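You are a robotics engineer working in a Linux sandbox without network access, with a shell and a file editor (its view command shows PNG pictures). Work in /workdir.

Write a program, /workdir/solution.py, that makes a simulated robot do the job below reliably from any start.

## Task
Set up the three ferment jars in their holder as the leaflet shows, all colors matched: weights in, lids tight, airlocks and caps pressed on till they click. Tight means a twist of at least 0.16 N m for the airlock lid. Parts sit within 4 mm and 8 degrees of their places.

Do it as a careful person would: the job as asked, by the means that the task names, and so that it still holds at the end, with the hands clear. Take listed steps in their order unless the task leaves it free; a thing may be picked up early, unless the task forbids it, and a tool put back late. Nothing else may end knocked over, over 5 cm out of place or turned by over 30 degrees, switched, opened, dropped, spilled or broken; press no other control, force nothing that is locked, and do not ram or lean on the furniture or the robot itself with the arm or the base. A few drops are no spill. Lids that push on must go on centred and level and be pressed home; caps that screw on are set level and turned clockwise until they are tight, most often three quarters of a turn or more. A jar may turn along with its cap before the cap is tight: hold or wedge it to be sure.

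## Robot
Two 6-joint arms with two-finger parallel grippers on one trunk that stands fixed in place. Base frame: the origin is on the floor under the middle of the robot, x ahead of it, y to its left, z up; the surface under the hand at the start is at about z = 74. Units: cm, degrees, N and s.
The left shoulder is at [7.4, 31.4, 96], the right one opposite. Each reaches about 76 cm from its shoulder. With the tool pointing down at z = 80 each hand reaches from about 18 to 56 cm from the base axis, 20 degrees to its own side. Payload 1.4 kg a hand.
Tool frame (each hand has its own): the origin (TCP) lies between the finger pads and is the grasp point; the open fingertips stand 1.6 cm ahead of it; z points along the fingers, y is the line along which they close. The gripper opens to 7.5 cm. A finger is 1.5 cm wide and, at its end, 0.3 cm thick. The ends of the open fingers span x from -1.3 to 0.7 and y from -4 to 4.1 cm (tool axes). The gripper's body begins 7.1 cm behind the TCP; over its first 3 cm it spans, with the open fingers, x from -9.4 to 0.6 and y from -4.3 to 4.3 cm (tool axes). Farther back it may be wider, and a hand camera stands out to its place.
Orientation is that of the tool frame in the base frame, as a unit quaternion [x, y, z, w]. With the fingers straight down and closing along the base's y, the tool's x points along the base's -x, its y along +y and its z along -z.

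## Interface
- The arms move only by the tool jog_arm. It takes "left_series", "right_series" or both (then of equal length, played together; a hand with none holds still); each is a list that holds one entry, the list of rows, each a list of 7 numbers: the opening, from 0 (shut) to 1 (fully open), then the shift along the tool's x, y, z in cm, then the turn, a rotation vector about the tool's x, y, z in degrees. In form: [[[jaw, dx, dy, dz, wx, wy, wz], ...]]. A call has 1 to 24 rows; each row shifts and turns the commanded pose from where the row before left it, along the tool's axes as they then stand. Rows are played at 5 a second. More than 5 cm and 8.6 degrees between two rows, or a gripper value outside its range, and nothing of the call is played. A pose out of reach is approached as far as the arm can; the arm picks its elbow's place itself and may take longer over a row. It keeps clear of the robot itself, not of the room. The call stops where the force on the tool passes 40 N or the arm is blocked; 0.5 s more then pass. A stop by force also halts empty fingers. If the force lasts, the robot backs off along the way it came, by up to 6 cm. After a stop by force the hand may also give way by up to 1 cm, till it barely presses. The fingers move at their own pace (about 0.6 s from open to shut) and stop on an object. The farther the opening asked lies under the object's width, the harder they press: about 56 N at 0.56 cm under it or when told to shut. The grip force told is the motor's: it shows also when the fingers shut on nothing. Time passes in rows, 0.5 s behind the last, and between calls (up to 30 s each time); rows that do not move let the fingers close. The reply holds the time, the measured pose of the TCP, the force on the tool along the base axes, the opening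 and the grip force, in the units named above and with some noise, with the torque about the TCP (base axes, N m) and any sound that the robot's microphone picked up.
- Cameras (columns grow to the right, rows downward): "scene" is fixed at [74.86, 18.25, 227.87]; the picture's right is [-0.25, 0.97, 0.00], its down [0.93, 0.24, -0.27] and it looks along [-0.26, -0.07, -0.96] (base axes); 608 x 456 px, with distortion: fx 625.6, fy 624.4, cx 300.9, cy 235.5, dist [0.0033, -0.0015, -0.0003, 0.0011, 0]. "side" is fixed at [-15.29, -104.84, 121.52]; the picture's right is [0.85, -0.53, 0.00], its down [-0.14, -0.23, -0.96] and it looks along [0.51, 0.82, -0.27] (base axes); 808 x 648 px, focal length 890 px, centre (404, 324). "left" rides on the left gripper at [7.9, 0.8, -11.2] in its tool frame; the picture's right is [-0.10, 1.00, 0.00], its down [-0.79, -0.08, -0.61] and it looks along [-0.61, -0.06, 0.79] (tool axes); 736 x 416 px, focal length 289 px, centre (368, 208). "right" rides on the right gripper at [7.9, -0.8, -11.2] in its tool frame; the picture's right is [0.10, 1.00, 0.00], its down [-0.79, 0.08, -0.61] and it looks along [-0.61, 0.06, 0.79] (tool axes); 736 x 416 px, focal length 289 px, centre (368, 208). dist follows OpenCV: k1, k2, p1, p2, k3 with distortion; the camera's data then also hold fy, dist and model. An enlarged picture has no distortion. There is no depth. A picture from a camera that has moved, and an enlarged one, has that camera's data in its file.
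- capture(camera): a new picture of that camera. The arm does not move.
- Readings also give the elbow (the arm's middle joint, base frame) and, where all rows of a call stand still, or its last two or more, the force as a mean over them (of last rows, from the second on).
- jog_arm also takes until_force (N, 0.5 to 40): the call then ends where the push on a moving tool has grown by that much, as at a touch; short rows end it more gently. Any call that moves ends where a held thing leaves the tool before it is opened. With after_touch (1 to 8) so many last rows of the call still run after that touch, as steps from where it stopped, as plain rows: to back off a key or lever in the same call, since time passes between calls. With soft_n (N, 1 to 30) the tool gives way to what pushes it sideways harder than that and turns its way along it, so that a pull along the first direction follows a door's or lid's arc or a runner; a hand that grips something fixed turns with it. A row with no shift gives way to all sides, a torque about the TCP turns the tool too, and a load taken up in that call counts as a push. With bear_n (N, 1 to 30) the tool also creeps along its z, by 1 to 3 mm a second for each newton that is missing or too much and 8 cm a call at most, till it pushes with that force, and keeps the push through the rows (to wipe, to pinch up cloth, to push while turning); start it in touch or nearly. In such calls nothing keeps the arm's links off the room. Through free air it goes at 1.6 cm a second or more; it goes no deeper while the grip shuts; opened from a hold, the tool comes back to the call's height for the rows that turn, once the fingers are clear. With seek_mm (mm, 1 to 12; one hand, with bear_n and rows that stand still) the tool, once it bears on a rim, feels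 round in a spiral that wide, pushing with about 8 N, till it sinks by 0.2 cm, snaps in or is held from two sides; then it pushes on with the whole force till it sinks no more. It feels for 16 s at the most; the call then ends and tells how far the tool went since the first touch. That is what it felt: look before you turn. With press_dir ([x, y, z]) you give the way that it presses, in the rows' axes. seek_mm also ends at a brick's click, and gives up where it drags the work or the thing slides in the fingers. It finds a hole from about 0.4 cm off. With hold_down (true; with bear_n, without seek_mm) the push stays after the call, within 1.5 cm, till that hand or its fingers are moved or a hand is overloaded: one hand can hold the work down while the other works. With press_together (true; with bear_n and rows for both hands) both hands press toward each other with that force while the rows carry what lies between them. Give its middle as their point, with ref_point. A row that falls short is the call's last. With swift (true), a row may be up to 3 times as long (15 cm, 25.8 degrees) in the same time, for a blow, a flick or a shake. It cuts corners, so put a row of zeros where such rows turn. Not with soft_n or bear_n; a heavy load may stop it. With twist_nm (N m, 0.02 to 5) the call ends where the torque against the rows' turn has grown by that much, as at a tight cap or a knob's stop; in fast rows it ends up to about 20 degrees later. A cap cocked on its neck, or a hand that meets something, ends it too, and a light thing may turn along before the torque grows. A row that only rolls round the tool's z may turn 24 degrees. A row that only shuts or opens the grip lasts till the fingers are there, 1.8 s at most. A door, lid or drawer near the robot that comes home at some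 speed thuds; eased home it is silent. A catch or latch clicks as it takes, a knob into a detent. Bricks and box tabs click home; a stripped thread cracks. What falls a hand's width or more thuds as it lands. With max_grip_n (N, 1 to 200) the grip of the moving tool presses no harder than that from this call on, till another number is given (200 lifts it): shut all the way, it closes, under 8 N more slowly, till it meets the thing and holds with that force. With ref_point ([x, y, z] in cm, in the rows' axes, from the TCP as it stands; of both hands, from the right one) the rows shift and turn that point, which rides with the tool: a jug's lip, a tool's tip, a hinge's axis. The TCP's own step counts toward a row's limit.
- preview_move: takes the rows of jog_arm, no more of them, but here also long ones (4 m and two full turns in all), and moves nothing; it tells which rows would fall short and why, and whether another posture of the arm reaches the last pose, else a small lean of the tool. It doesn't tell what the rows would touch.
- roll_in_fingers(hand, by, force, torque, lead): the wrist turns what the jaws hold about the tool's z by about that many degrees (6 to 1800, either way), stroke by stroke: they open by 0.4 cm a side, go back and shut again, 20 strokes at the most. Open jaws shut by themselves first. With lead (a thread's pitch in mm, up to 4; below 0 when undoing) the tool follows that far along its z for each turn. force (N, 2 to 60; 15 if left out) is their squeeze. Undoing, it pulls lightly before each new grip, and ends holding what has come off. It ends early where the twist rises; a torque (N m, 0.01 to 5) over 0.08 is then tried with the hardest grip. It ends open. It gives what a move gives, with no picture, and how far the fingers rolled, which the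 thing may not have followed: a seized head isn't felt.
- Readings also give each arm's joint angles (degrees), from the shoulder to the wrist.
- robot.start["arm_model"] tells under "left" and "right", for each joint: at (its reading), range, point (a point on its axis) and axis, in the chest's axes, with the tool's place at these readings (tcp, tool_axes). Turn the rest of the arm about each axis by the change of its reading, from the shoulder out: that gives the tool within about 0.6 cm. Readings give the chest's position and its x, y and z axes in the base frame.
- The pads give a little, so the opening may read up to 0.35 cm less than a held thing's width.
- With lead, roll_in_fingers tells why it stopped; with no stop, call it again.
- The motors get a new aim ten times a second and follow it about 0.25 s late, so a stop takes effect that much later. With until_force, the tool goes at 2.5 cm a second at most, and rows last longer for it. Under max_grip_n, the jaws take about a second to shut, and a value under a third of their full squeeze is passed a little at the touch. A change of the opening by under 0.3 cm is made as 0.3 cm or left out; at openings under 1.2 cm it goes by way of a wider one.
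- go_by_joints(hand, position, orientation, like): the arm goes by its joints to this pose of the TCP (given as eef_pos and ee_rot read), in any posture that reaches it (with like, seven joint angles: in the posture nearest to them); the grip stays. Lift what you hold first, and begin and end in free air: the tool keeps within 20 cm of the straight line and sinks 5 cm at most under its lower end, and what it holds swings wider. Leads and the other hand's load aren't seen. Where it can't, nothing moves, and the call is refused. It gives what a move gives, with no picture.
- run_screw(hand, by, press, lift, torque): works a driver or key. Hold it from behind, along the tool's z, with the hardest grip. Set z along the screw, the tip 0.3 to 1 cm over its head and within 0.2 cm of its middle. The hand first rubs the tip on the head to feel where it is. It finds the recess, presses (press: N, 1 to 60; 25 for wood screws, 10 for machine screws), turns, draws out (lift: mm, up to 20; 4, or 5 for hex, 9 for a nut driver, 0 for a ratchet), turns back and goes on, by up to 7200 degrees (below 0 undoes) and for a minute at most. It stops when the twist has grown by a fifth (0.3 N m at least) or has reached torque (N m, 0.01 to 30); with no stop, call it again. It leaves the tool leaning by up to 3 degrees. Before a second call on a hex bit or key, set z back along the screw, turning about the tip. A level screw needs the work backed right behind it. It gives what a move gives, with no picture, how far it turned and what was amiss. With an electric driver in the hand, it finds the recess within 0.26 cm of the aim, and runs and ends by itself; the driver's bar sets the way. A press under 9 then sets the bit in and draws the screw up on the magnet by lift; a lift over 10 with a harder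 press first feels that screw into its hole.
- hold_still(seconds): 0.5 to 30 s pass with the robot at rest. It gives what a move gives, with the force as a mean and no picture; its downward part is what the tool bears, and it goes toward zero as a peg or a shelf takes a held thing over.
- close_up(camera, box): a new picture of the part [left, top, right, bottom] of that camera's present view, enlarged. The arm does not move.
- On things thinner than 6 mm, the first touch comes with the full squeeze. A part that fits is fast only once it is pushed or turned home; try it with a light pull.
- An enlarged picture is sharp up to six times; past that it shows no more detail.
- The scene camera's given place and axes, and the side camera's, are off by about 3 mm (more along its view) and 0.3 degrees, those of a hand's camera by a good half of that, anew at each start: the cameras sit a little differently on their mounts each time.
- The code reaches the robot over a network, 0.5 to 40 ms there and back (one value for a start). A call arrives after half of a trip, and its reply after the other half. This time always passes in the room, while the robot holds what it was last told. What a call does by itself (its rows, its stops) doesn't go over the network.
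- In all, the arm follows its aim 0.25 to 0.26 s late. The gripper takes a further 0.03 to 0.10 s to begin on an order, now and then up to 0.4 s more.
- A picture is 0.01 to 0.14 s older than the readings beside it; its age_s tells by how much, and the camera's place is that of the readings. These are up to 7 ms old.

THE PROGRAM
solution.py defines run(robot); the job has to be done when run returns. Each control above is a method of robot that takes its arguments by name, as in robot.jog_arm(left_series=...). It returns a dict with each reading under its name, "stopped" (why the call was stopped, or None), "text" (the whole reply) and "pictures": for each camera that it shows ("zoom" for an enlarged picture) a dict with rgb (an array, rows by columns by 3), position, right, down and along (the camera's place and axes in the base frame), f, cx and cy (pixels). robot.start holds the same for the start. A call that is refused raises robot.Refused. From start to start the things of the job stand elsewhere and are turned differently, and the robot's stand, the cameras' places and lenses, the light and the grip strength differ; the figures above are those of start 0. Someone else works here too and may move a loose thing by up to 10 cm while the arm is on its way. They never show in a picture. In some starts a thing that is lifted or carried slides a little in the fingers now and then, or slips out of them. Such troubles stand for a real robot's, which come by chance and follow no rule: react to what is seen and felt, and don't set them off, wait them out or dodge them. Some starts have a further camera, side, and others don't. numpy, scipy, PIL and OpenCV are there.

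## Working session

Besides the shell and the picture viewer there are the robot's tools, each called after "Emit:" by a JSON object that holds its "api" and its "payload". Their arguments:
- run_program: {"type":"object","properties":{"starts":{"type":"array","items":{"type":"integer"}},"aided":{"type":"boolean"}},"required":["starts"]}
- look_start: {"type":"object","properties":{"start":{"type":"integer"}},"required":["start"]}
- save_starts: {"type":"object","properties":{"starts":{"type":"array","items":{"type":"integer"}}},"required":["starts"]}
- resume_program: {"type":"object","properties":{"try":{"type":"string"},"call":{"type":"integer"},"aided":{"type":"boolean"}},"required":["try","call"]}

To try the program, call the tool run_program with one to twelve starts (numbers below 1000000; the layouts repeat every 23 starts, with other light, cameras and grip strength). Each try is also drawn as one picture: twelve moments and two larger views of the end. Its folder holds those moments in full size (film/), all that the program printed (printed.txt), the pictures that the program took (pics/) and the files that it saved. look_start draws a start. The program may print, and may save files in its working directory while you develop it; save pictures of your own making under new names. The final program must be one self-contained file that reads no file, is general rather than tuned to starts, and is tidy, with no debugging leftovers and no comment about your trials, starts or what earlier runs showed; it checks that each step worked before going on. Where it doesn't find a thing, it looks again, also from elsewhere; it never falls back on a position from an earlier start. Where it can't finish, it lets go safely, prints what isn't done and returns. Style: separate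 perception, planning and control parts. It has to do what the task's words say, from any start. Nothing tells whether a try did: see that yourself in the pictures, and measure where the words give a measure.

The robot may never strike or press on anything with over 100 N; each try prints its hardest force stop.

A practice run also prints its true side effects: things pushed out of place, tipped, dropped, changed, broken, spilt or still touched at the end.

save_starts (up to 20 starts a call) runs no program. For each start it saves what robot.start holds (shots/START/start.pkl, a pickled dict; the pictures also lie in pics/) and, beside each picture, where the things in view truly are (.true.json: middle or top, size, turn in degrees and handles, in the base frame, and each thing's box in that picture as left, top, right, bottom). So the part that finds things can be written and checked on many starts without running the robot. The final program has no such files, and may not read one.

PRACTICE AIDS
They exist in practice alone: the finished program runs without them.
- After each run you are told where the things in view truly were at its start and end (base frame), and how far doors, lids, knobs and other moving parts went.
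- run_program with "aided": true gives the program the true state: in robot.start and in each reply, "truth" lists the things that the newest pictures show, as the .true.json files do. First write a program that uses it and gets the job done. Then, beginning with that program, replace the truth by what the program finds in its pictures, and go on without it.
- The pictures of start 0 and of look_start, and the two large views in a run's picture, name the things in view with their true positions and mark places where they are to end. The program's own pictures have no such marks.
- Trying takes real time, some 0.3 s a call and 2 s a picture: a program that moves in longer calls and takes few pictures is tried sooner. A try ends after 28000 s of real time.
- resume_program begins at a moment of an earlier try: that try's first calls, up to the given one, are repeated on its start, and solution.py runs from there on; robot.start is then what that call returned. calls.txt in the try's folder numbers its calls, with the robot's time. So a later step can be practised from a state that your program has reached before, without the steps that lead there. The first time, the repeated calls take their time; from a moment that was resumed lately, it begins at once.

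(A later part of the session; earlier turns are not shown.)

```bash
cd /workdir && cat src/f_plan.py src/f_tasks.py
```

```text
# ======================================================================================
# Planning: kinematics, clearance and routes
# ======================================================================================

class Chain:
    """The kinematics of one arm as its readings have it. Joint angles may come in batches."""

    USEFUL = ([-180, -180, 22, -180, 25, -180], [180, 180, 165, 180, 155, 180])     # keeps clear of singular postures

    def __init__(self, model, chest):
        real = [i for i, (low, high) in enumerate(model['range']) if high > low]
        self.real = real
        self.low, self.high = np.radians(np.clip(np.array(model['range'])[real].T, *self.USEFUL))
        self.points = np.array(model['point'])[real] + chest
        self.axes = unit(np.array(model['axis'])[real])
        u, _, vt = np.linalg.svd(np.array(model['tool_axes']).T)
        self.tool = pose(np.array(model['tcp']) + chest, u @ vt)
        self.tool, self.points, axes = self.frames(-np.radians(model['at'])[real])
        self.axes, self.tool[:3, :3] = np.round(axes), np.round(self.tool[:3, :3])
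        self.wrist = np.array([self.points[5, 0], self.points[0, 1], self.points[5, 2]])
        self.points[4:] = self.wrist

    def frames(self, q):
        """The tool's pose, and a point and the axis of each joint."""
        q = np.asarray(q, float)
        T = np.broadcast_to(np.eye(4), q.shape[:-1] + (4, 4))
        points, axes = [], []
        for i, (point, axis) in enumerate(zip(self.points, self.axes)):
            points.append(T[..., :3, :3] @ point + T[..., :3, 3])
            axes.append(T[..., :3, :3] @ axis)
            K, angle = np.cross(np.eye(3), axis), q[..., i, None, None]
            turn = np.zeros_like(T) + np.eye(4)
            turn[..., :3, :3] += np.sin(angle) * K + (1 - np.cos(angle)) * K @ K
            turn[..., :3, 3] = point - turn[..., :3, :3] @ point
            T = T @ turn
        return T @ self.tool, np.stack(points, -2), np.stack(axes, -2)

    def forward(self, q):
        return self.frames(q)[0]

    def outline(self, q):
        """Some points on the hand, and some along each link from the base on."""
        T, joints, _ = self.frames(q)
        links = np.linspace(joints[..., :4, :], joints[..., 1:5, :], 6, axis=-2)
        hand = HAND_POINTS.sparse @ np.swapaxes(T[..., :3, :3], -1, -2) + T[..., None, :3, 3]
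        return hand, links.reshape(*joints.shape[:-2], -1, 3)

    def jacobian(self, q, point=None):
        T, points, axes = self.frames(q)
        return np.c_[np.cross(axes, (T[:3, 3] if point is None else point) - points), axes].T

    def inverse(self, T):
        """The joint angles with the elbow up; not-a-number where the arm is too short."""
        base, shoulder, elbow, forearm = self.points[:4]
        wrist = T[..., :3, :3] @ apply(inv(self.tool), self.wrist) + T[..., :3, 3] - base
        bearing = np.arctan2(wrist[..., 1], wrist[..., 0])
        z = T[..., :3, 2]
        ahead = z[..., 0] * np.cos(bearing) + z[..., 1] * np.sin(bearing)
        aside = z[..., 1] * np.cos(bearing) - z[..., 0] * np.sin(bearing)
        pitch = np.arctan2(ahead, z[..., 2]) % (2 * np.pi)

        def flat(v):
            return v[2] + 1j * v[0]

        goal = (wrist[..., 2] + 1j * np.hypot(wrist[..., 0], wrist[..., 1]) - flat(shoulder - base)
                - flat(self.wrist - forearm) * np.exp(1j * pitch))
        upper, lower = flat(elbow - shoulder), flat(forearm - elbow)
        cosine = (np.abs(goal) ** 2 - abs(upper) ** 2 - abs(lower) ** 2) / (2 * abs(upper * lower))
        with np.errstate(invalid='ignore'):
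            bend = np.arccos(cosine) - np.angle(lower / upper)
            lean = np.angle(goal / (upper + lower * np.exp(1j * bend)))
        q = np.stack([bearing * self.axes[0, 2], lean, bend, pitch - lean - bend,
                      np.arccos(np.clip(aside * self.tool[1, 2], -1, 1)), 0 * bearing], -1)
        rest = np.swapaxes(self.forward(q)[..., :3, :3], -1, -2) @ T[..., :3, :3]
        q[..., 5] = np.arctan2(rest[..., 1, 0], rest[..., 0, 0]) * (self.axes[5] @ self.tool[:3, 2])
        return q

    def strain(self, q):
        """How awkward a posture is: 0 at ease, growing near the joints' ends and the arm's full stretch."""
        room = np.minimum(q - self.low, self.high - q) / DEG
        comfort = np.array([20, 20, 45, 12, 35, 25])
        with np.errstate(invalid='ignore'):
            cost = (np.maximum(0, 1 - room / comfort) ** 2 * [1, 1, 3, 1, 1, 1]).sum(-1)
            return np.where((room > 1.5).all(-1), cost, np.inf)


def hand_rotation(yaw, tilt, lean=0.0):
    """Fingers down with the camera behind them; tilt swings them ahead, lean to their left (radians)."""
    return rot(UP * yaw) @ rot((lean, 0, 0)) @ rot((0, -tilt, 0)) @ np.diag([-1.0, 1, -1])


class HandPoints:
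    """Points all over the hand in its tool frame, to measure its clearance."""

    def __init__(self):
        hulls = gripper_shape(0).hulls
        finger = np.vstack([surface_points(hulls[2], 0.7), hulls[2].points, surface_points(hulls[3], 1.5)])
        self.fingers = np.vstack([finger, finger * (1, -1, 1)])
        self.sides = np.repeat([[0, 0.5, 0], [0, -0.5, 0]], len(finger), axis=0)
        camera = Convex(box((6.7, -2.1, -13.2), (9.7, 2.1, -10.2)))
        stick = Convex(box((-1.5, -1.2, -12.2), (6.7, 1.2, -11.2)))
        wrist = box((-7.5, -3, -27), (-1.5, 3, -23.5))
        self.body = np.vstack([surface_points(hulls[4], 2.0), surface_points(hulls[5], 3.0),
                               surface_points(camera, 1.3), surface_points(stick, 2.0), wrist])
        wide = self.at(7.5)
        self.sparse = wide[np.unique(np.round(wide / 4) @ (1, 1e3, 1e6), return_index=True)[1]]

    def at(self, width):
        return np.vstack([self.fingers + self.sides * width, self.body])


HAND_POINTS = HandPoints()
PLATFORM = Shape()      # what the arms stand on, with the room that the robot keeps round it
PLATFORM.solid(box((-15, -49, 60), (19.3, 49, 92.8)))


def room_to_robot(arm, q, other):
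    """For each posture, the room to the other arm and to its own upper arm, beyond what the robot insists on."""
    def gap(a, b):
        return np.linalg.norm(a[..., :, None, :] - b[..., None, :, :], axis=-1).min((-1, -2))

    (hand, links), (other_hand, other_links) = arm.chain.outline(q), other.chain.outline(other.q)
    return np.min([gap(hand, other_hand) - 6.5, gap(hand, other_links) - 8, gap(links, other_hand) - 8,
                   gap(links, other_links) - 10, gap(hand, links[..., :12, :]) - 8.5], axis=0)


def clearance(poses, points, things, table=True):
    """For each pose, the least distance (up to 2) from the points, carried at that pose, to the things."""
    world = poses[:, :3, :3] @ points.T + poses[:, :3, 3:]
    low, high = world.min(2), world.max(2)
    least = np.minimum(2.0, low[:, 2] - TABLE if table else np.full(len(poses), 2.0))
    for shape, T in [(PLATFORM, np.eye(4))] + [(thing.shape, thing.T) for thing in things]:
        corners = apply(T, shape.corners)
        first, last = corners.min(0) - 2, corners.max(0) + 2
        near = np.flatnonzero(((low < last) & (high > first)).all(1))
        if len(near):
            rows, columns = np.nonzero(((world[near] > first[:, None]) & (world[near] < last[:, None])).all(1))
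            local = apply(inv(T), world[near[rows], :, columns])
            np.minimum.at(least, near[rows], np.min([hull.distance(local) for hull in shape.hulls], axis=0))
    return least


def straight(A, B, step=1.0, turn=5 * DEG):
    """Poses from A (left out) to B along a straight line."""
    d = difference(B, A)
    count = int(max(np.linalg.norm(d[:3]) / step, np.linalg.norm(d[3:]) / turn) - 1e-6) + 1
    return np.array([stepped(A, d * k / count) for k in range(1, count + 1)])


def within_reach(arm, poses):
    """Joint angles for these poses; those out of reach are drawn in, or tilted where the wrist's range ends."""
    poses = poses.copy()
    for _ in range(60):
        joints = arm.joints_for(poses)
        short = ~(joints[:, 2] > arm.chain.low[2])
        if not short.any():
            break
        poses[short, :3, 3] -= 0.7 * unit((poses[short, :3, 3] - arm.chain.points[0]) * (1, 1, 0))
    return np.clip(joints, arm.chain.low + 1.5 * DEG, arm.chain.high - 1.5 * DEG)


def plan_route(arm, other, goal, points, things):
    """Joint angles that lead up, across and down to the goal: as low, and as little drawn in, as is clear."""
    start, end = arm.T, arm.joints_for(goal)
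    if not np.isfinite(arm.chain.strain(end)):
        return None
    count = int(max(np.abs(end - arm.q).max() / (5 * DEG), np.linalg.norm(goal[:3, 3] - start[:3, 3]) / 1.5)) + 2
    across = arm.pose_at(np.linspace(arm.q, end, count))

    def room(joints):
        return np.minimum(clearance(arm.pose_at(joints), points, [*things, other]), room_to_robot(arm, joints, other) + 1.6)

    allowed = room(np.array([arm.q, end]))
    best = (-np.inf, None)
    heights = np.r_[0, np.arange(min(start[2, 3], goal[2, 3]) + 1.5, 108, 1.5)]
    radial = (across[:, :3, 3] - arm.chain.points[0]) * (1, 1, 0)
    for reach, height in [(99, height) for height in heights] + list(itertools.product((34, 28, 23, 19), heights[::2])):
        raised = moved(across, np.maximum(0, height - across[:, 2:3, 3]) * UP)
        drawn = moved(raised, np.minimum(0, reach - np.linalg.norm(radial, axis=1))[:, None] * unit(radial))
        joints = within_reach(arm, np.concatenate([straight(start, raised[0], 1.5), straight(raised[0], drawn[0], 1.5), drawn[1:],
                                                   straight(drawn[-1], raised[-1], 1.5), straight(raised[-1], goal, 1.5)]))
        away = np.linalg.norm(arm.pose_at(joints)[:, None, :3, 3] - [start[:3, 3], goal[:3, 3]], axis=2)
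        needed = np.minimum(1.6, (allowed - 0.25 + 0.15 * np.maximum(away - 4, 0)).min(1))
        spare = (room(joints) - needed).min()
        best = max(best, (spare, joints), key=first)
        if spare >= 0:
            break
    return best[1] if best[0] > -0.8 else None


PARKING = (48, 27, 99, 0)


def polar_pose(arm, outward, reach, height, tilt):
    """A hand pose by its bearing from the shoulder (degrees towards the arm's own side), reach, height and tilt."""
    shoulder = arm.chain.points[0] * (1, 1, 0)
    bearing = np.sign(shoulder[1]) * outward * DEG
    return pose(shoulder + reach * level(bearing) + height * UP, hand_rotation(bearing, tilt * DEG))


# ======================================================================================
# Planning: which hand takes a part, how, and whether it sets it down on the way
# ======================================================================================

PINCH = np.array([0.1, 0.0, 1.0])       # the point between the pads that comes onto a part's axis
REGRASP_COST = 1.5


def way_out(poses):
    """The direction in which the hand leaves a grasp: up, and back along its fingers."""
    y, z = poses[..., :3, 1], poses[..., :3, 2]
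    return unit(UP - y * y[..., 2:] - z)


def standoff(arm, T):
    """The pose from which the hand looks at what it grasps at T: as far back as it gets with ease."""
    backs = np.array([4.5, 3.5, 2.5, 1.5, 0.8])
    poses = np.array([shifted(T, back * way_out(T)) for back in backs])
    return poses[np.argmin(arm.strain(poses) - backs)]


def spins(kind):
    """The turns about its axis that leave a part as it was."""
    return np.array([pose(rotation=rot(UP * a * DEG)) for a in range(0, 360, 90 if kind == 'jar' else 10)])


class Grip:
    """One way to hold a part: offsets are the hand's poses in the part's frame, all round its axis."""

    def __init__(self, kind, height, width, tilt, turn=0, cost=0.0, final=True, deeper=0.0):
        R = hand_rotation(turn * DEG, tilt * DEG)
        self.offsets = spins(kind) @ pose(height * UP - R @ (PINCH - deeper * UP), R)
        self.height, self.width, self.tilt, self.final = height, width, tilt, final
        self.cost = cost + 0.4 * (min(abs(tilt - 10), 70) / 45) ** 2


GRIPS = {
    'jar': [Grip('jar', 9.8, 5.15, tilt, turn) for tilt in range(0, 50, 7) for turn in range(0, 90, 15)],
    'weight': [Grip('weight', 2.45, 1.3, tilt) for tilt in range(0, 56, 5)],
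    'lid': [Grip('lid', 1.05, 5.76, tilt) for tilt in range(0, 56, 5)],
    'cap': [Grip('cap', 1.0, 3.9, tilt) for tilt in range(0, 61, 5)],
    'airlock': [Grip('airlock', height, width, tilt, 0, cost, height > 2)
                for height, width, cost in ((5.6, 3.2, 0), (4.4, 3.2, 0.1), (3.1, 3.2, 0.3), (0.6, 1.0, 0.8))
                for tilt in np.r_[0:82:7.5, 90:150:15, -135:-44:15]],
}
TURNING_GRIPS = [Grip('lid', 0.85, 5.76, tilt, deeper=0.3) for tilt in range(0, 66, 5)]


def untried(part, grips):
    return [grip for grip in grips if grip not in part.tried] or grips


def reach_cost(arm, poses, rise):
    """How awkward it is for the arm to be at each pose and to rise from there."""
    cost = np.full(len(poses), np.inf)
    hanging = poses[:, 2, 2] < -0.1
    cost[hanging] = np.maximum(arm.strain(poses[hanging]), arm.strain(moved(poses[hanging], rise * UP)))
    return cost


def room_at(poses, opening, things):
    """The hand's clearance on its way into each pose. It may come nearer to what bears the part."""
    way = np.concatenate([moved(poses, back * way_out(poses)) for back in (0, 1.5, 4)])
    points = HAND_POINTS.at(opening)
    bearing = [thing for thing in things if thing.kind in BOARD_SIZES
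               or np.linalg.norm(thing.T[:2, 3] - apply(poses[0], PINCH)[:2]) < 1]
    room = np.minimum(clearance(way, points, bearing) + 0.5,
                      clearance(way, points, [thing for thing in things if thing not in bearing], False))
    return room.reshape(3, -1).min(0)


def best_pose(arm, poses, opening, things, rise):
    """The cost of the easiest of these hand poses, and that pose."""
    cost = reach_cost(arm, poses, rise)
    order = np.argsort(cost)[:(cost < 5).sum()]
    best = (np.inf, None)
    for some in np.split(order, [3, 9]):
        if len(some) and cost[some[0]] < best[0] - 0.05:
            room = room_at(poses[some], opening, things)
            total = cost[some] + np.where(room > -0.4, 3 * np.maximum(0, 0.8 - room) ** 2, np.inf)
            best = min(best, (total.min(), poses[some[total.argmin()]]), key=first)
    return best


def best_grasp(arm, grip, T, things):
    return best_pose(arm, T @ grip.offsets, grip.width + 1.2, things, 2.5)


def best_release(arm, kind, offsets, width, seat, things):
    """The same for letting go at a seat, with the height from which a weight drops the last bit."""
    best = (np.inf, None, 0)
    for drop in (0.1, 0.45, 0.8, 1.2) if kind == 'weight' else (0,):
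        if drop < best[0]:
            cost, T = best_pose(arm, shifted(seat, drop * UP) @ offsets, width + 0.8, things, SPECS[kind].travel + 1.5 - drop)
            best = min(best, (cost + drop, T, drop), key=first)
    return best


def widest_opening(T, width, things):
    openings = np.minimum(width + np.array([2.4, 2.0, 1.6, 1.2, 0.9]), 7.45)
    return max(openings, key=lambda opening: min(room_at(T[None], opening, things)[0], (opening - width) / 2))


class Costs:
    """What each arm and grip costs with a part at T: bounds from reach alone, the rest only when asked for."""

    def __init__(self, arms, grips, T, exact):
        poses = T @ np.concatenate([grip.offsets for grip in grips])
        self.bounds = {(arm, grip): grip.cost / 2 + cost.min() for arm in arms
                       for grip, cost in zip(grips, np.split(reach_cost(arm, poses, 2.5), len(grips)))}
        self.of = functools.cache(lambda key: key[1].cost / 2 + exact(*key))


def cheapest(keys, count, *costs):
    """The keys with the lowest sum of these costs, each with that sum."""
    found = []
    for bound, key in sorted(((sum(c.bounds.get(key, np.inf) for c in costs), key) for key in keys), key=first):
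        if bound >= (found[-1][0] - 0.05 if len(found) == count else np.inf):
            break
        found = sorted(found + [(sum(c.of(key) for c in costs), key)], key=first)[:count]
    return [(cost, key) for cost, key in found if np.isfinite(cost)]


def free_spots(part, things):
    """Poses in which a part may rest on the bare table between two grasps, each with its cost."""
    grid = table_grid((24, -35), (49, 50), TABLE, 5.0).reshape(-1, 3)
    ring = np.vstack([outline(0.3, radius, count=16) for radius in (1, 3.2, 5.5)])
    room = clearance(np.array([pose(spot) for spot in grid]), ring, things, False)
    if part.kind == 'airlock':
        turns = [rot(UP * yaw * DEG) @ rot((0, 90 * DEG, 0)) for yaw in range(0, 360, 30)]
        rests = [pose(part.shape.radius * UP - R @ part.shape.middle, R) for R in turns]
    else:
        rests = [pose(rotation=rot(UP * yaw * DEG)) for yaw in range(0, 90, 30 if part.kind == 'jar' else 90)]
    poses = np.array([shifted(T, spot) for spot in grid[room > 0.5] for T in rests])
    return poses, np.repeat(0.2 * (2 - room[room > 0.5]), len(rests))


class Move(NamedTuple):
    """An arm takes a part with a grip, to its seat or else to a spot on the table."""
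    cost: float
    arm: object = None
    grip: Grip = None
    spot: np.ndarray = None


def leg_costs(arms, costs, spots):
    """The likeliest arms and grips for one leg, and what each costs when that leg ends at each spot."""
    keys, totals = [], [np.full(len(spots), np.inf)]
    for arm, steep in itertools.product(arms, range(-1, 2)):
        own = [key for key in costs.bounds if key[0] is arm and np.clip(key[1].tilt // 60, -1, 1) == steep]
        for cost, (arm, grip) in cheapest(own, 3, costs):
            poses = spots[:, None] @ grip.offsets
            room = (poses[:12, :, 2, :3] @ HAND_POINTS.at(grip.width + 1.2).T).min(-1) + poses[:12, :, 2, 3] - TABLE
            room = np.resize(room, poses.shape[:2])
            there = np.where(room > 0.1, 3 * np.maximum(0, 0.3 - room) ** 2, np.inf)
            there[room > 0.1] += reach_cost(arm, poses[room > 0.1], 0)
            keys.append((arm, grip))
            totals.insert(-1, cost + grip.cost / 2 + there.min(1))
    return keys, np.array(totals)


def plan_move(arms, part, seat, things, rough=False):
    """The next move for a part: straight to its seat, or by way of the table for a better grasp."""
    grips = untried(part, GRIPS[part.kind])
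    picks = Costs(arms, grips, part.T, lambda arm, grip: best_grasp(arm, grip, part.T, things)[0])
    places = Costs(arms, [grip for grip in grips if grip.final], seat,
                   lambda arm, grip: best_release(arm, part.kind, grip.offsets, grip.width, seat, things)[0])
    best = min([Move(cost, *key) for cost, key in cheapest(picks.bounds, 1, picks, places)], default=Move(np.inf))
    if best.cost < REGRASP_COST:
        return best
    detour = REGRASP_COST + sum(min(cheapest(c.bounds, 1, c), default=[np.inf])[0] for c in (picks, places))
    if rough or best.cost <= detour:
        return best._replace(cost=min(best.cost, detour))
    spots, crowding = free_spots(part, things)
    extra = REGRASP_COST + crowding + 0.01 * np.linalg.norm(spots[:, :2, 3] - (part.T[:2, 3] + seat[:2, 3]) / 2, axis=1)
    (takers, there), (bringers, onward) = leg_costs(arms, picks, spots), leg_costs(arms, places, spots)
    totals = there.min(0) + onward.min(0) + extra
    for i in np.argsort(totals)[:60]:
        if totals[i] >= best.cost - 0.05:
            break
        legs = (takers[there[:, i].argmin()], bringers[onward[:, i].argmin()])
        cost = picks.of(legs[0]) + places.of(legs[1]) + extra[i]
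        cost += sum(grip.cost / 2 + best_grasp(arm, grip, spots[i], things)[0] for arm, grip in legs)
        best = min(best, Move(cost, *legs[0], spots[i]), key=first)
    return best


def plan_next(arms, world, parts):
    """Of these parts, the one to fit next: that which the others would hinder the most if they went first."""
    def urgency(part):
        now = plan_move(arms, part, world.seat(part), world.known([part]), True).cost
        others = [Thing(other.kind, T=world.seat(other)) for other in parts if other is not part]
        later = plan_move(arms, part, world.seat(part), world.known(parts) + others, True).cost
        distance = min(np.linalg.norm((world.seat(part)[:3, 3] - arm.chain.points[0])[:2]) for arm in arms)
        return min(later, 20) - min(now, 25) + 0.02 * distance

    return parts[0] if len(parts) == 1 else max(parts, key=urgency)


def plan_set_down(arm, things):
    """The nearest free spot on the table where the arm can put down what it holds; None if there is none."""
    part = arm.held
    spots, crowding = free_spots(part, things)
    offsets = spins(part.kind) @ inv(part.local)
    costs = reach_cost(arm, (spots[:, None] @ offsets).reshape(-1, 4, 4), 2.5).reshape(len(spots), -1).min(1)
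    costs += crowding + 0.03 * np.linalg.norm(spots[:, :2, 3] - part.T[:2, 3], axis=1)
    return next((spot for spot in spots[np.argsort(costs)[:40]]
                 if best_pose(arm, spot @ offsets, arm.grip.width + 1.2, things, 2.5)[0] < 4), None)


class Hold(NamedTuple):
    """An arm takes hold of a seated part with its hand at T, and can turn it by arc from there."""
    cost: float
    arm: object = None
    grip: Grip = None
    T: np.ndarray = None
    arc: float = 0.0


def plan_press(arms, part, things):
    """The hold from which a seated part can be pressed the hardest."""
    holds = [Hold(np.inf)]
    for arm, grip in itertools.product(arms, untried(part, GRIPS[part.kind])):
        cost, T = best_grasp(arm, grip, part.T, things) if grip.final else (np.inf, None)
        if np.isfinite(cost):
            holds.append(Hold(cost + grip.cost + 200 / min(arm.hardest_push(T), 45), arm, grip, T))
    return min(holds, key=first)


def plan_turn(arms, lid, things):
    """The hold from which a seated lid can be turned the farthest with ease, up to half a turn."""
    holds, points = [Hold(np.inf)], HAND_POINTS.at(7.3)
    for arm, grip in itertools.product(arms, untried(lid, TURNING_GRIPS)):
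        poses = (lid.T @ grip.offsets)[::-1]
        q = arm.joints_for(poses)
        strain = np.maximum(arm.chain.strain(q), arm.strain(moved(poses, 1.5 * UP)))
        free = strain < 2.0
        if free.any():
            free[free] = clearance(poses[free], points, things) > 0.15
        onward = free & np.roll(free, -1) & (np.abs(np.roll(q, -1, axis=0) - q).max(1) < 0.6)
        for start in np.flatnonzero(onward):
            for steps in range(1, np.argmin(np.r_[np.roll(onward, -start)[:18], False]) + 1):
                cost = 30 / steps + strain[start] + np.roll(strain, -start)[:steps + 1].max() / 2 + grip.cost
                holds.append(Hold(cost, arm, grip, poses[start], steps * 10 * DEG))
    return min(holds, key=first)


def plan_lookouts(spotter, arm, points, things):
    """Poses from which the free hand sees these points from another side than the working hand, the best first."""
    target = points.mean(0)
    own = unit(apply(arm.T, arm.mount[:3, 3]) - target)
    poses, costs = [], []
    for azimuth, elevation, distance, slant in itertools.product(range(0, 360, 12), (10, 20, 32), (27, 32, 39, 47), (12, 30, 48)):
        ray = np.cos(elevation * DEG) * level(azimuth * DEG) + np.sin(elevation * DEG) * UP
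        R = hand_rotation((azimuth + 180) * DEG, (90 - elevation - slant) * DEG)
        poses.append(pose(target + distance * ray - R @ spotter.mount[:3, 3], R))
        costs.append(3 * (ray @ own) ** 2 + 0.03 * distance + 0.015 * elevation)
    costs = np.array(costs) + spotter.strain(np.array(poses))
    blockers, best = [(thing.shape, thing.T) for thing in [*things, arm]], []
    for i in np.argsort(costs):
        if costs[i] >= min(best[-1][0] if len(best) == 4 else 5, 5):
            break
        T = poses[i]
        apart = room_to_robot(spotter, spotter.joints_for(T), arm)
        if apart > 0.5 and clearance(T[None], HAND_POINTS.at(spotter.OPEN), things)[0] >= 1.6:
            view = View(spotter.lens, T @ spotter.mount, blockers + [(gripper_shape(spotter.OPEN), T)])
            hidden = 1 - view.shows(points, 10, 0.4).mean()
            best = sorted(best + [(costs[i] + 4 * hidden + 0.1 * max(0, 5 - apart), T)], key=first)[:4]
    return [T for _, T in best]
```

```bash
cd /workdir && cat src/g_control.py src/i_job.py
```

```text
# ======================================================================================
# Control: one arm, with soft joints that stick
# ======================================================================================

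class Trouble(Exception):
    """A step did not go as meant."""


class Stopped(Trouble):
    """The robot cut a move short."""


class NoRoute(Trouble):
    """Something is in an arm's way."""


class BadHold(Trouble):
    """A part has to be put down and taken anew."""


class Arm:
    """Drives an arm through the angles that its joints aim at, and tells where its hand truly is."""

    STIFFNESS = np.array([7500, 7000, 7000, 1300, 1300, 1300.0])        # N cm per radian
    FRICTION = np.radians([0.32, 0.62, 0.22, 0.38, 0.42, 0.33])         # how far a joint trails its aim
    SCATTER = np.radians([0.09, 0.12, 0.1, 0.13, 0.13, 0.13])           # how well it makes a small step
    PLAY = np.radians([0.14, 0, 0, 0, 0, 0])                            # how far it may be from its motor's angle
    OPEN = 7.5

    def __init__(self, robot, name, calibration):
        self.robot, self.name, self.errors = robot, name, calibration.errors[name]
        self.chain = Chain(robot.start['arm_model'][name], np.array(robot.start['chest position']))
        self.clicks = 0
        self.q = np.radians(robot.start[f'{name}_joint angles'])[self.chain.real]
        self.read(robot.start)
        self.aim = self.motors
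        self.lead = np.array([-self.FRICTION, self.FRICTION])
        self.opening = self.width
        self.load = 0.0
        self.held, self.grip = None, None
        self.lens = robot.start['pictures'][name]
        self.mount = inv(self.chain.forward(self.motors)) @ View(self.lens).camera

    def read(self, reply):
        def get(key):
            return np.array(reply[f'{self.name}_{key}'], float)

        self.motors = np.radians(get('joint angles'))[self.chain.real]
        self.locate(pose(get('eef_pos'), Rotation.from_quat(get('ee_rot')).as_matrix()))
        self.width = float(get('width'))
        self.force = get('mean force' if f'{self.name}_mean force' in reply else 'ft_force')
        self.torque = get('ft_torque')
        self.clicks += any(sound in str(reply.get('heard')) for sound in ('snap', 'click'))
        self.reply = reply

    def locate(self, reading):
        """Refines the motors' angles by a reading of the tool's pose. The joints follow where their play ends."""
        weight = 1 / np.r_[[0.012] * 3, [0.05 * DEG] * 3]
        J = self.chain.jacobian(self.motors) * weight[:, None]
        gap = difference(reading, self.chain.forward(self.motors)) * weight
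        self.motors = self.motors + np.linalg.solve(J.T @ J + np.eye(6) / (0.04 * DEG) ** 2, J.T @ gap)
        self.q = np.clip(self.q, self.motors - self.PLAY, self.motors + self.PLAY)

    # ---- where the hand truly is

    def _corrections(self):
        e = self.errors
        return shifted(turned(np.eye(4), e[9:12], self.chain.points[0]), e[6:9]), pose(e[12:15], rot(e[15:]))

    def pose_at(self, q):
        base, tool = self._corrections()
        return base @ self.chain.forward(q + self.errors[:6]) @ tool

    def joints_for(self, T):
        base, tool = self._corrections()
        return self.chain.inverse(inv(base) @ T @ inv(tool)) - self.errors[:6]

    @property
    def T(self):
        return self.pose_at(self.q)

    def sensitivity(self, q):
        """How the hand's true pose changes with each of the arm's errors."""
        T = self.pose_at(q)
        return np.c_[self.chain.jacobian(q), transport(T[:3, 3] - self.chain.points[0]),
                     np.kron(np.eye(2), T[:3, :3])]

    @property
    def shape(self):
        return gripper_shape(round(self.width, 1))

    def holds(self):
        return self.width > self.grip.width - 0.7

    def strain(self, T):
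        return self.chain.strain(self.joints_for(T))

    def hardest_push(self, T):
        """How hard the hand at T can push down before it lags its aim so far that it counts as blocked."""
        q = self.joints_for(T)
        return 21 / np.linalg.norm(self.chain.jacobian(q)[:3] @ self.give(UP, q=q))

    # ---- motion

    def give(self, force, point=None, torque=(0, 0, 0), q=None):
        """How far the joints must aim beyond their angles for the hand to exert this force and torque."""
        J = self.chain.jacobian(self.q if q is None else q, point)
        return J.T @ np.r_[force, np.multiply(torque, 100)] / self.STIFFNESS

    def rows_between(self, start, end):
        """The fewest rows that take the aim evenly from start to end."""
        for count in itertools.count(1):
            poses = self.chain.forward(np.linspace(start, end, count + 1))
            steps = np.linalg.inv(poses[:-1]) @ poses[1:]
            rows = np.c_[steps[:, :3, 3], Rotation.from_matrix(steps[:, :3, :3]).as_rotvec() / DEG]
            if (np.linalg.norm(rows.reshape(-1, 2, 3), axis=2) < (4.6, 8.2)).all():
                return np.c_[np.full(count, np.clip(self.opening / self.OPEN, 0, 1)), rows].tolist()

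    def play(self, aims, **options):
        """Sends these aims, one row each, and more where they lie far apart."""
        rows = [row for start, end in itertools.pairwise([self.aim, *aims]) for row in self.rows_between(start, end)]
        self.aim = np.array(aims[-1])
        for at in range(0, len(rows), 24):
            self.read(self.robot.jog_arm(**{f'{self.name}_series': [rows[at:at + 24]]}, **options))
            if self.reply['stopped']:
                self.aim, self.load = self.motors, 0.0
                raise Stopped(self.reply['stopped'])

    def follow(self, path, load=None, free=True, **options):
        """Takes the joints through these angles, each led by as much as friction and load hold it back.

        load is the weight that the hand is to bear by the end; below zero, it presses down.
        """
        loads = np.linspace(self.load, self.load if load is None else load, len(path) + 1)[1:]
        aims, before, sense = [], self.q, np.zeros(6, int)
        lead = self.aim - self.q - self.give(UP * self.load)
        lead = np.clip(lead, *self.lead)
        for q, self.load in zip(path, loads):
            moves = np.abs(q - before) > 0.04 * DEG
            sense = np.where(moves, np.sign(q - before), sense).astype(int)
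            lead = np.where(moves, self.lead[(sense > 0).astype(int), range(6)], lead)
            before = np.where(moves, q, before)
            aims.append(q + lead + self.give(UP * self.load, q=q))
        self.play(aims, **options)
        if free and np.abs(path[-1] - self.q).max() > 6 * DEG:
            self.play([self.q])
            self.aim, self.load = self.motors, 0.0
            raise Stopped(f'the {self.name} arm was held up')
        if free:
            miss = np.clip(path[-1] - self.q, -self.FRICTION, self.FRICTION) * (sense != 0)
            self.lead += np.where([sense < 0, sense > 0], 0.6, 0.15) * miss
            middle = self.lead.mean(0)
            half = np.clip(self.lead[1] - middle, 0.6 * self.FRICTION, 1.7 * self.FRICTION)
            self.lead = np.array([middle - half, middle + half])

    def travel(self, path, step=3.5):
        """Follows a long path of joint angles at an even pace, with a gentle start and end."""
        path = np.vstack([self.q, path])
        poses = self.chain.forward(path)
        steps = np.array([difference(b, a) for a, b in zip(poses, poses[1:])])
        length = np.maximum(np.linalg.norm(steps[:, :3], axis=1) / step, np.linalg.norm(steps[:, 3:], axis=1) / (7 * DEG))
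        along = np.r_[0, np.cumsum(length + 1e-6)]
        pace = np.r_[0.4, 0.8, np.ones(max(0, int(along[-1] - 1.3))), 0.7, 0.3]
        at = np.cumsum(pace) / pace.sum() * along[-1]
        self.follow(np.array([np.interp(at, along, joint) for joint in path.T]).T)

    def line(self, goal, step=1.2, **options):
        """Moves the hand straight to a pose."""
        path = self.joints_for(straight(self.T, goal, step, 6 * DEG))
        if not np.isfinite(path).all():
            raise Trouble(f'the {self.name} arm cannot reach there')
        self.follow(path, **options)

    def settle(self, goal, point=None, across=0.05, height=0.2, turn=0.7, tries=6):
        """Nudges the fewest joints till a point that rides with the hand is within these bounds of its goal."""
        local = np.zeros(3) if point is None else apply(inv(self.T), point)
        weight = 1 / np.r_[across, across, height, [turn * DEG] * 3]
        for _ in range(tries):
            T = self.T
            gap = np.r_[apply(goal, local) - apply(T, local), difference(goal, T)[3:]] * weight
            if np.abs(gap).max() < 1:
                return True
            J = self.chain.jacobian(self.q, apply(T, local)) * weight[:, None]
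            options = []
            for used in map(np.array, itertools.product((0, 1), repeat=6)):
                A = J * used
                step = np.linalg.solve(A.T @ A + np.eye(6) / (3 * DEG) ** 2, A.T @ gap)
                cost = ((gap - A @ step) ** 2).sum() + 0.5 * ((A * self.SCATTER) ** 2).sum()
                options.append((cost if used.any() else np.inf, step))
            self.follow([self.q + min(options, key=lambda option: option[0])[1]])
        return False

    def descend(self, goal, point):
        """Sinks to a pose in small steps, and keeps a point that rides with the hand right over its place there."""
        local = apply(inv(self.T), point)
        target = apply(goal, local)
        sense = np.sign(self.aim[0] - self.q[0] - self.lead[:, 0].mean())
        for _ in range(int((point[2] - target[2]) / 0.3) + 3):
            point = apply(self.T, local)
            if point[2] < target[2] + 0.12:
                break
            J = self.chain.jacobian(self.q, point)
            outward = np.cross(J[3:, 1], UP)
            swing, ahead, rise = np.linalg.solve(np.column_stack([J[:3, 0], outward, UP]), target - point)
            step = np.linalg.solve(J, np.r_[0.7 * ahead * outward + max(-0.3, rise - 0.05) * UP, 0, 0, 0])
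            if np.linalg.norm(swing * J[:3, 0]) > 0.04:
                step[0] = 0.9 * swing + 0.7 * (np.sign(swing) - sense) * self.FRICTION[0]
                sense = np.sign(swing)
            self.play([self.aim + step])

    def bear(self, load, rows=2):
        """Stays in place and bears this weight; below zero, it presses down."""
        self.follow([self.q] * rows, load, False)

    def push(self, force):
        """Pushes straight down with this force for a moment, and eases off again."""
        self.load = -2.0
        loads = np.r_[-force * np.array([0.25, 0.5, 0.7, 0.85, 1, 1, 1, 1, 0.8, 0.6, 0.4, 0.2]), self.load]
        self.play([self.q + self.give(load * UP) for load in loads])

    def set_opening(self, opening, force=None):
        """Moves the fingers while the arm stands still."""
        self.opening = opening
        self.play([self.aim] * 2, **({} if force is None else {'max_grip_n': force}))


# ======================================================================================
# The job
# ======================================================================================

ATTEMPTS = 8
SURVEYS = ({'left': ((18, 37, 100, 20), (-8, 32, 97, 3), (-30, 38, 100, 20)),
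            'right': ((2, 37, 100, 20), (-12, 32, 97, 3), (-30, 38, 100, 20))},
           {'left': ((35, 34, 99, 10), (5, 44, 100, 15), (-20, 46, 100, 25), (-45, 32, 99, 5)),
            'right': ((20, 34, 99, 10), (-5, 44, 100, 15), (-25, 46, 100, 25), (-45, 32, 99, 5))})


class Job:
    """Fits the parts in the leaflet's order: all jars, then the weights, the lids, the airlocks and the caps."""

    def __init__(self, robot):
        self.world = World()
        calibration = Calibration(self.world.boards)
        self.arms = [Arm(robot, name, calibration) for name in ('left', 'right')]
        self.eyes = Eyes(robot, self.world, calibration, self.arms)
        self.skills = Skills(self.arms, self.world, self.eyes)

    def survey(self, places):
        """Looks over the whole table with the fixed camera and with each free hand."""
        free = [arm for arm in self.arms if not arm.held]
        self.skills.park_free_hands()
        shots = self.eyes.overview() + [self.eyes.shoot(arm) for arm in self.arms if arm.held]
        for arm in free if len(free) == len(self.arms) else ():
            arm.opening = 0.5
            for place in places[arm.name]:
                with contextlib.suppress(Trouble):
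                    self.skills.go(arm, polar_pose(arm, *place))
                    shots.append(self.eyes.shoot(arm))
            self.skills.park(arm)
        self.eyes.make_out(shots)

    def find(self, things):
        """Makes sure that the places of these things are known."""
        for places in (*SURVEYS, SURVEYS[0]):
            if any(thing.local is None for thing in things):
                with contextlib.suppress(Trouble):
                    self.survey(places)
        missing = [str(thing) for thing in things if thing.local is None]
        if missing:
            raise Trouble(f'not found: {", ".join(missing)}')

    def advance(self, part):
        """Takes a part as far as one grasp goes: into its seat and home, or to a spot for a better grasp."""
        world, skills = self.world, self.skills
        if not part.seated and part.base is None:
            move = plan_move(self.arms, part, world.seat(part), world.known([part]))
            if move.arm is None:
                part.lose()
                part.tried.clear()
                raise Trouble(f'no hand can take the {part}')
            skills.pick(move.arm, part, move.grip)
            if move.spot is not None:
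                return skills.set_down(move.arm, move.spot)
        if not part.seated:
            skills.insert(part.base)
        skills.fasten(part)

    def recover(self, part, trouble):
        """Gets the hands clear, and brings the world up to date."""
        for arm in self.arms:
            if arm.held or arm.opening == 0 or isinstance(trouble, Stopped):
                self.skills.withdraw(arm)
        if isinstance(trouble, BadHold) and part.base in self.arms:
            self.skills.put_away(part.base)
        if isinstance(trouble, NoRoute):
            self.skills.park_free_hands()
        if 'holder' in str(trouble):
            self.survey(SURVEYS[0])
        if part.local is None and self.world.holder.local is not None:
            self.skills.look_in_seat(part)

    def fit(self, part):
        for _ in range(ATTEMPTS):
            self.find([self.world.holder, part])
            try:
                self.advance(part)
            except Trouble as trouble:
                print(f'{part}: {trouble}')
                with contextlib.suppress(Trouble):
                    self.recover(part, trouble)
            if part.fitted:
                return
        raise Trouble(f'the {part} could not be fitted')

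    def work(self):
        for parts in self.world.parts.values():
            while todo := [part for part in parts if not part.fitted]:
                self.find([self.world.holder, *todo])
                self.fit(plan_next(self.arms, self.world, todo))

    def finish(self):
        """Leaves the hands empty and clear, and tells what is not done."""
        for arm in self.arms:
            for step in (self.skills.withdraw, self.skills.put_away, self.skills.release):
                if arm.held:
                    with contextlib.suppress(Trouble):
                        step(arm)
        self.skills.park_free_hands()
        undone = [str(part) for parts in self.world.parts.values() for part in parts if not part.fitted]
        print(f'Not done: {", ".join(undone)}.' if undone else 'All three jars are set up.')


def run(robot):
    job = Job(robot)
    try:
        job.work()
    except Trouble as trouble:
        print(f'Giving up: {trouble}.')
    finally:
        job.finish()
```

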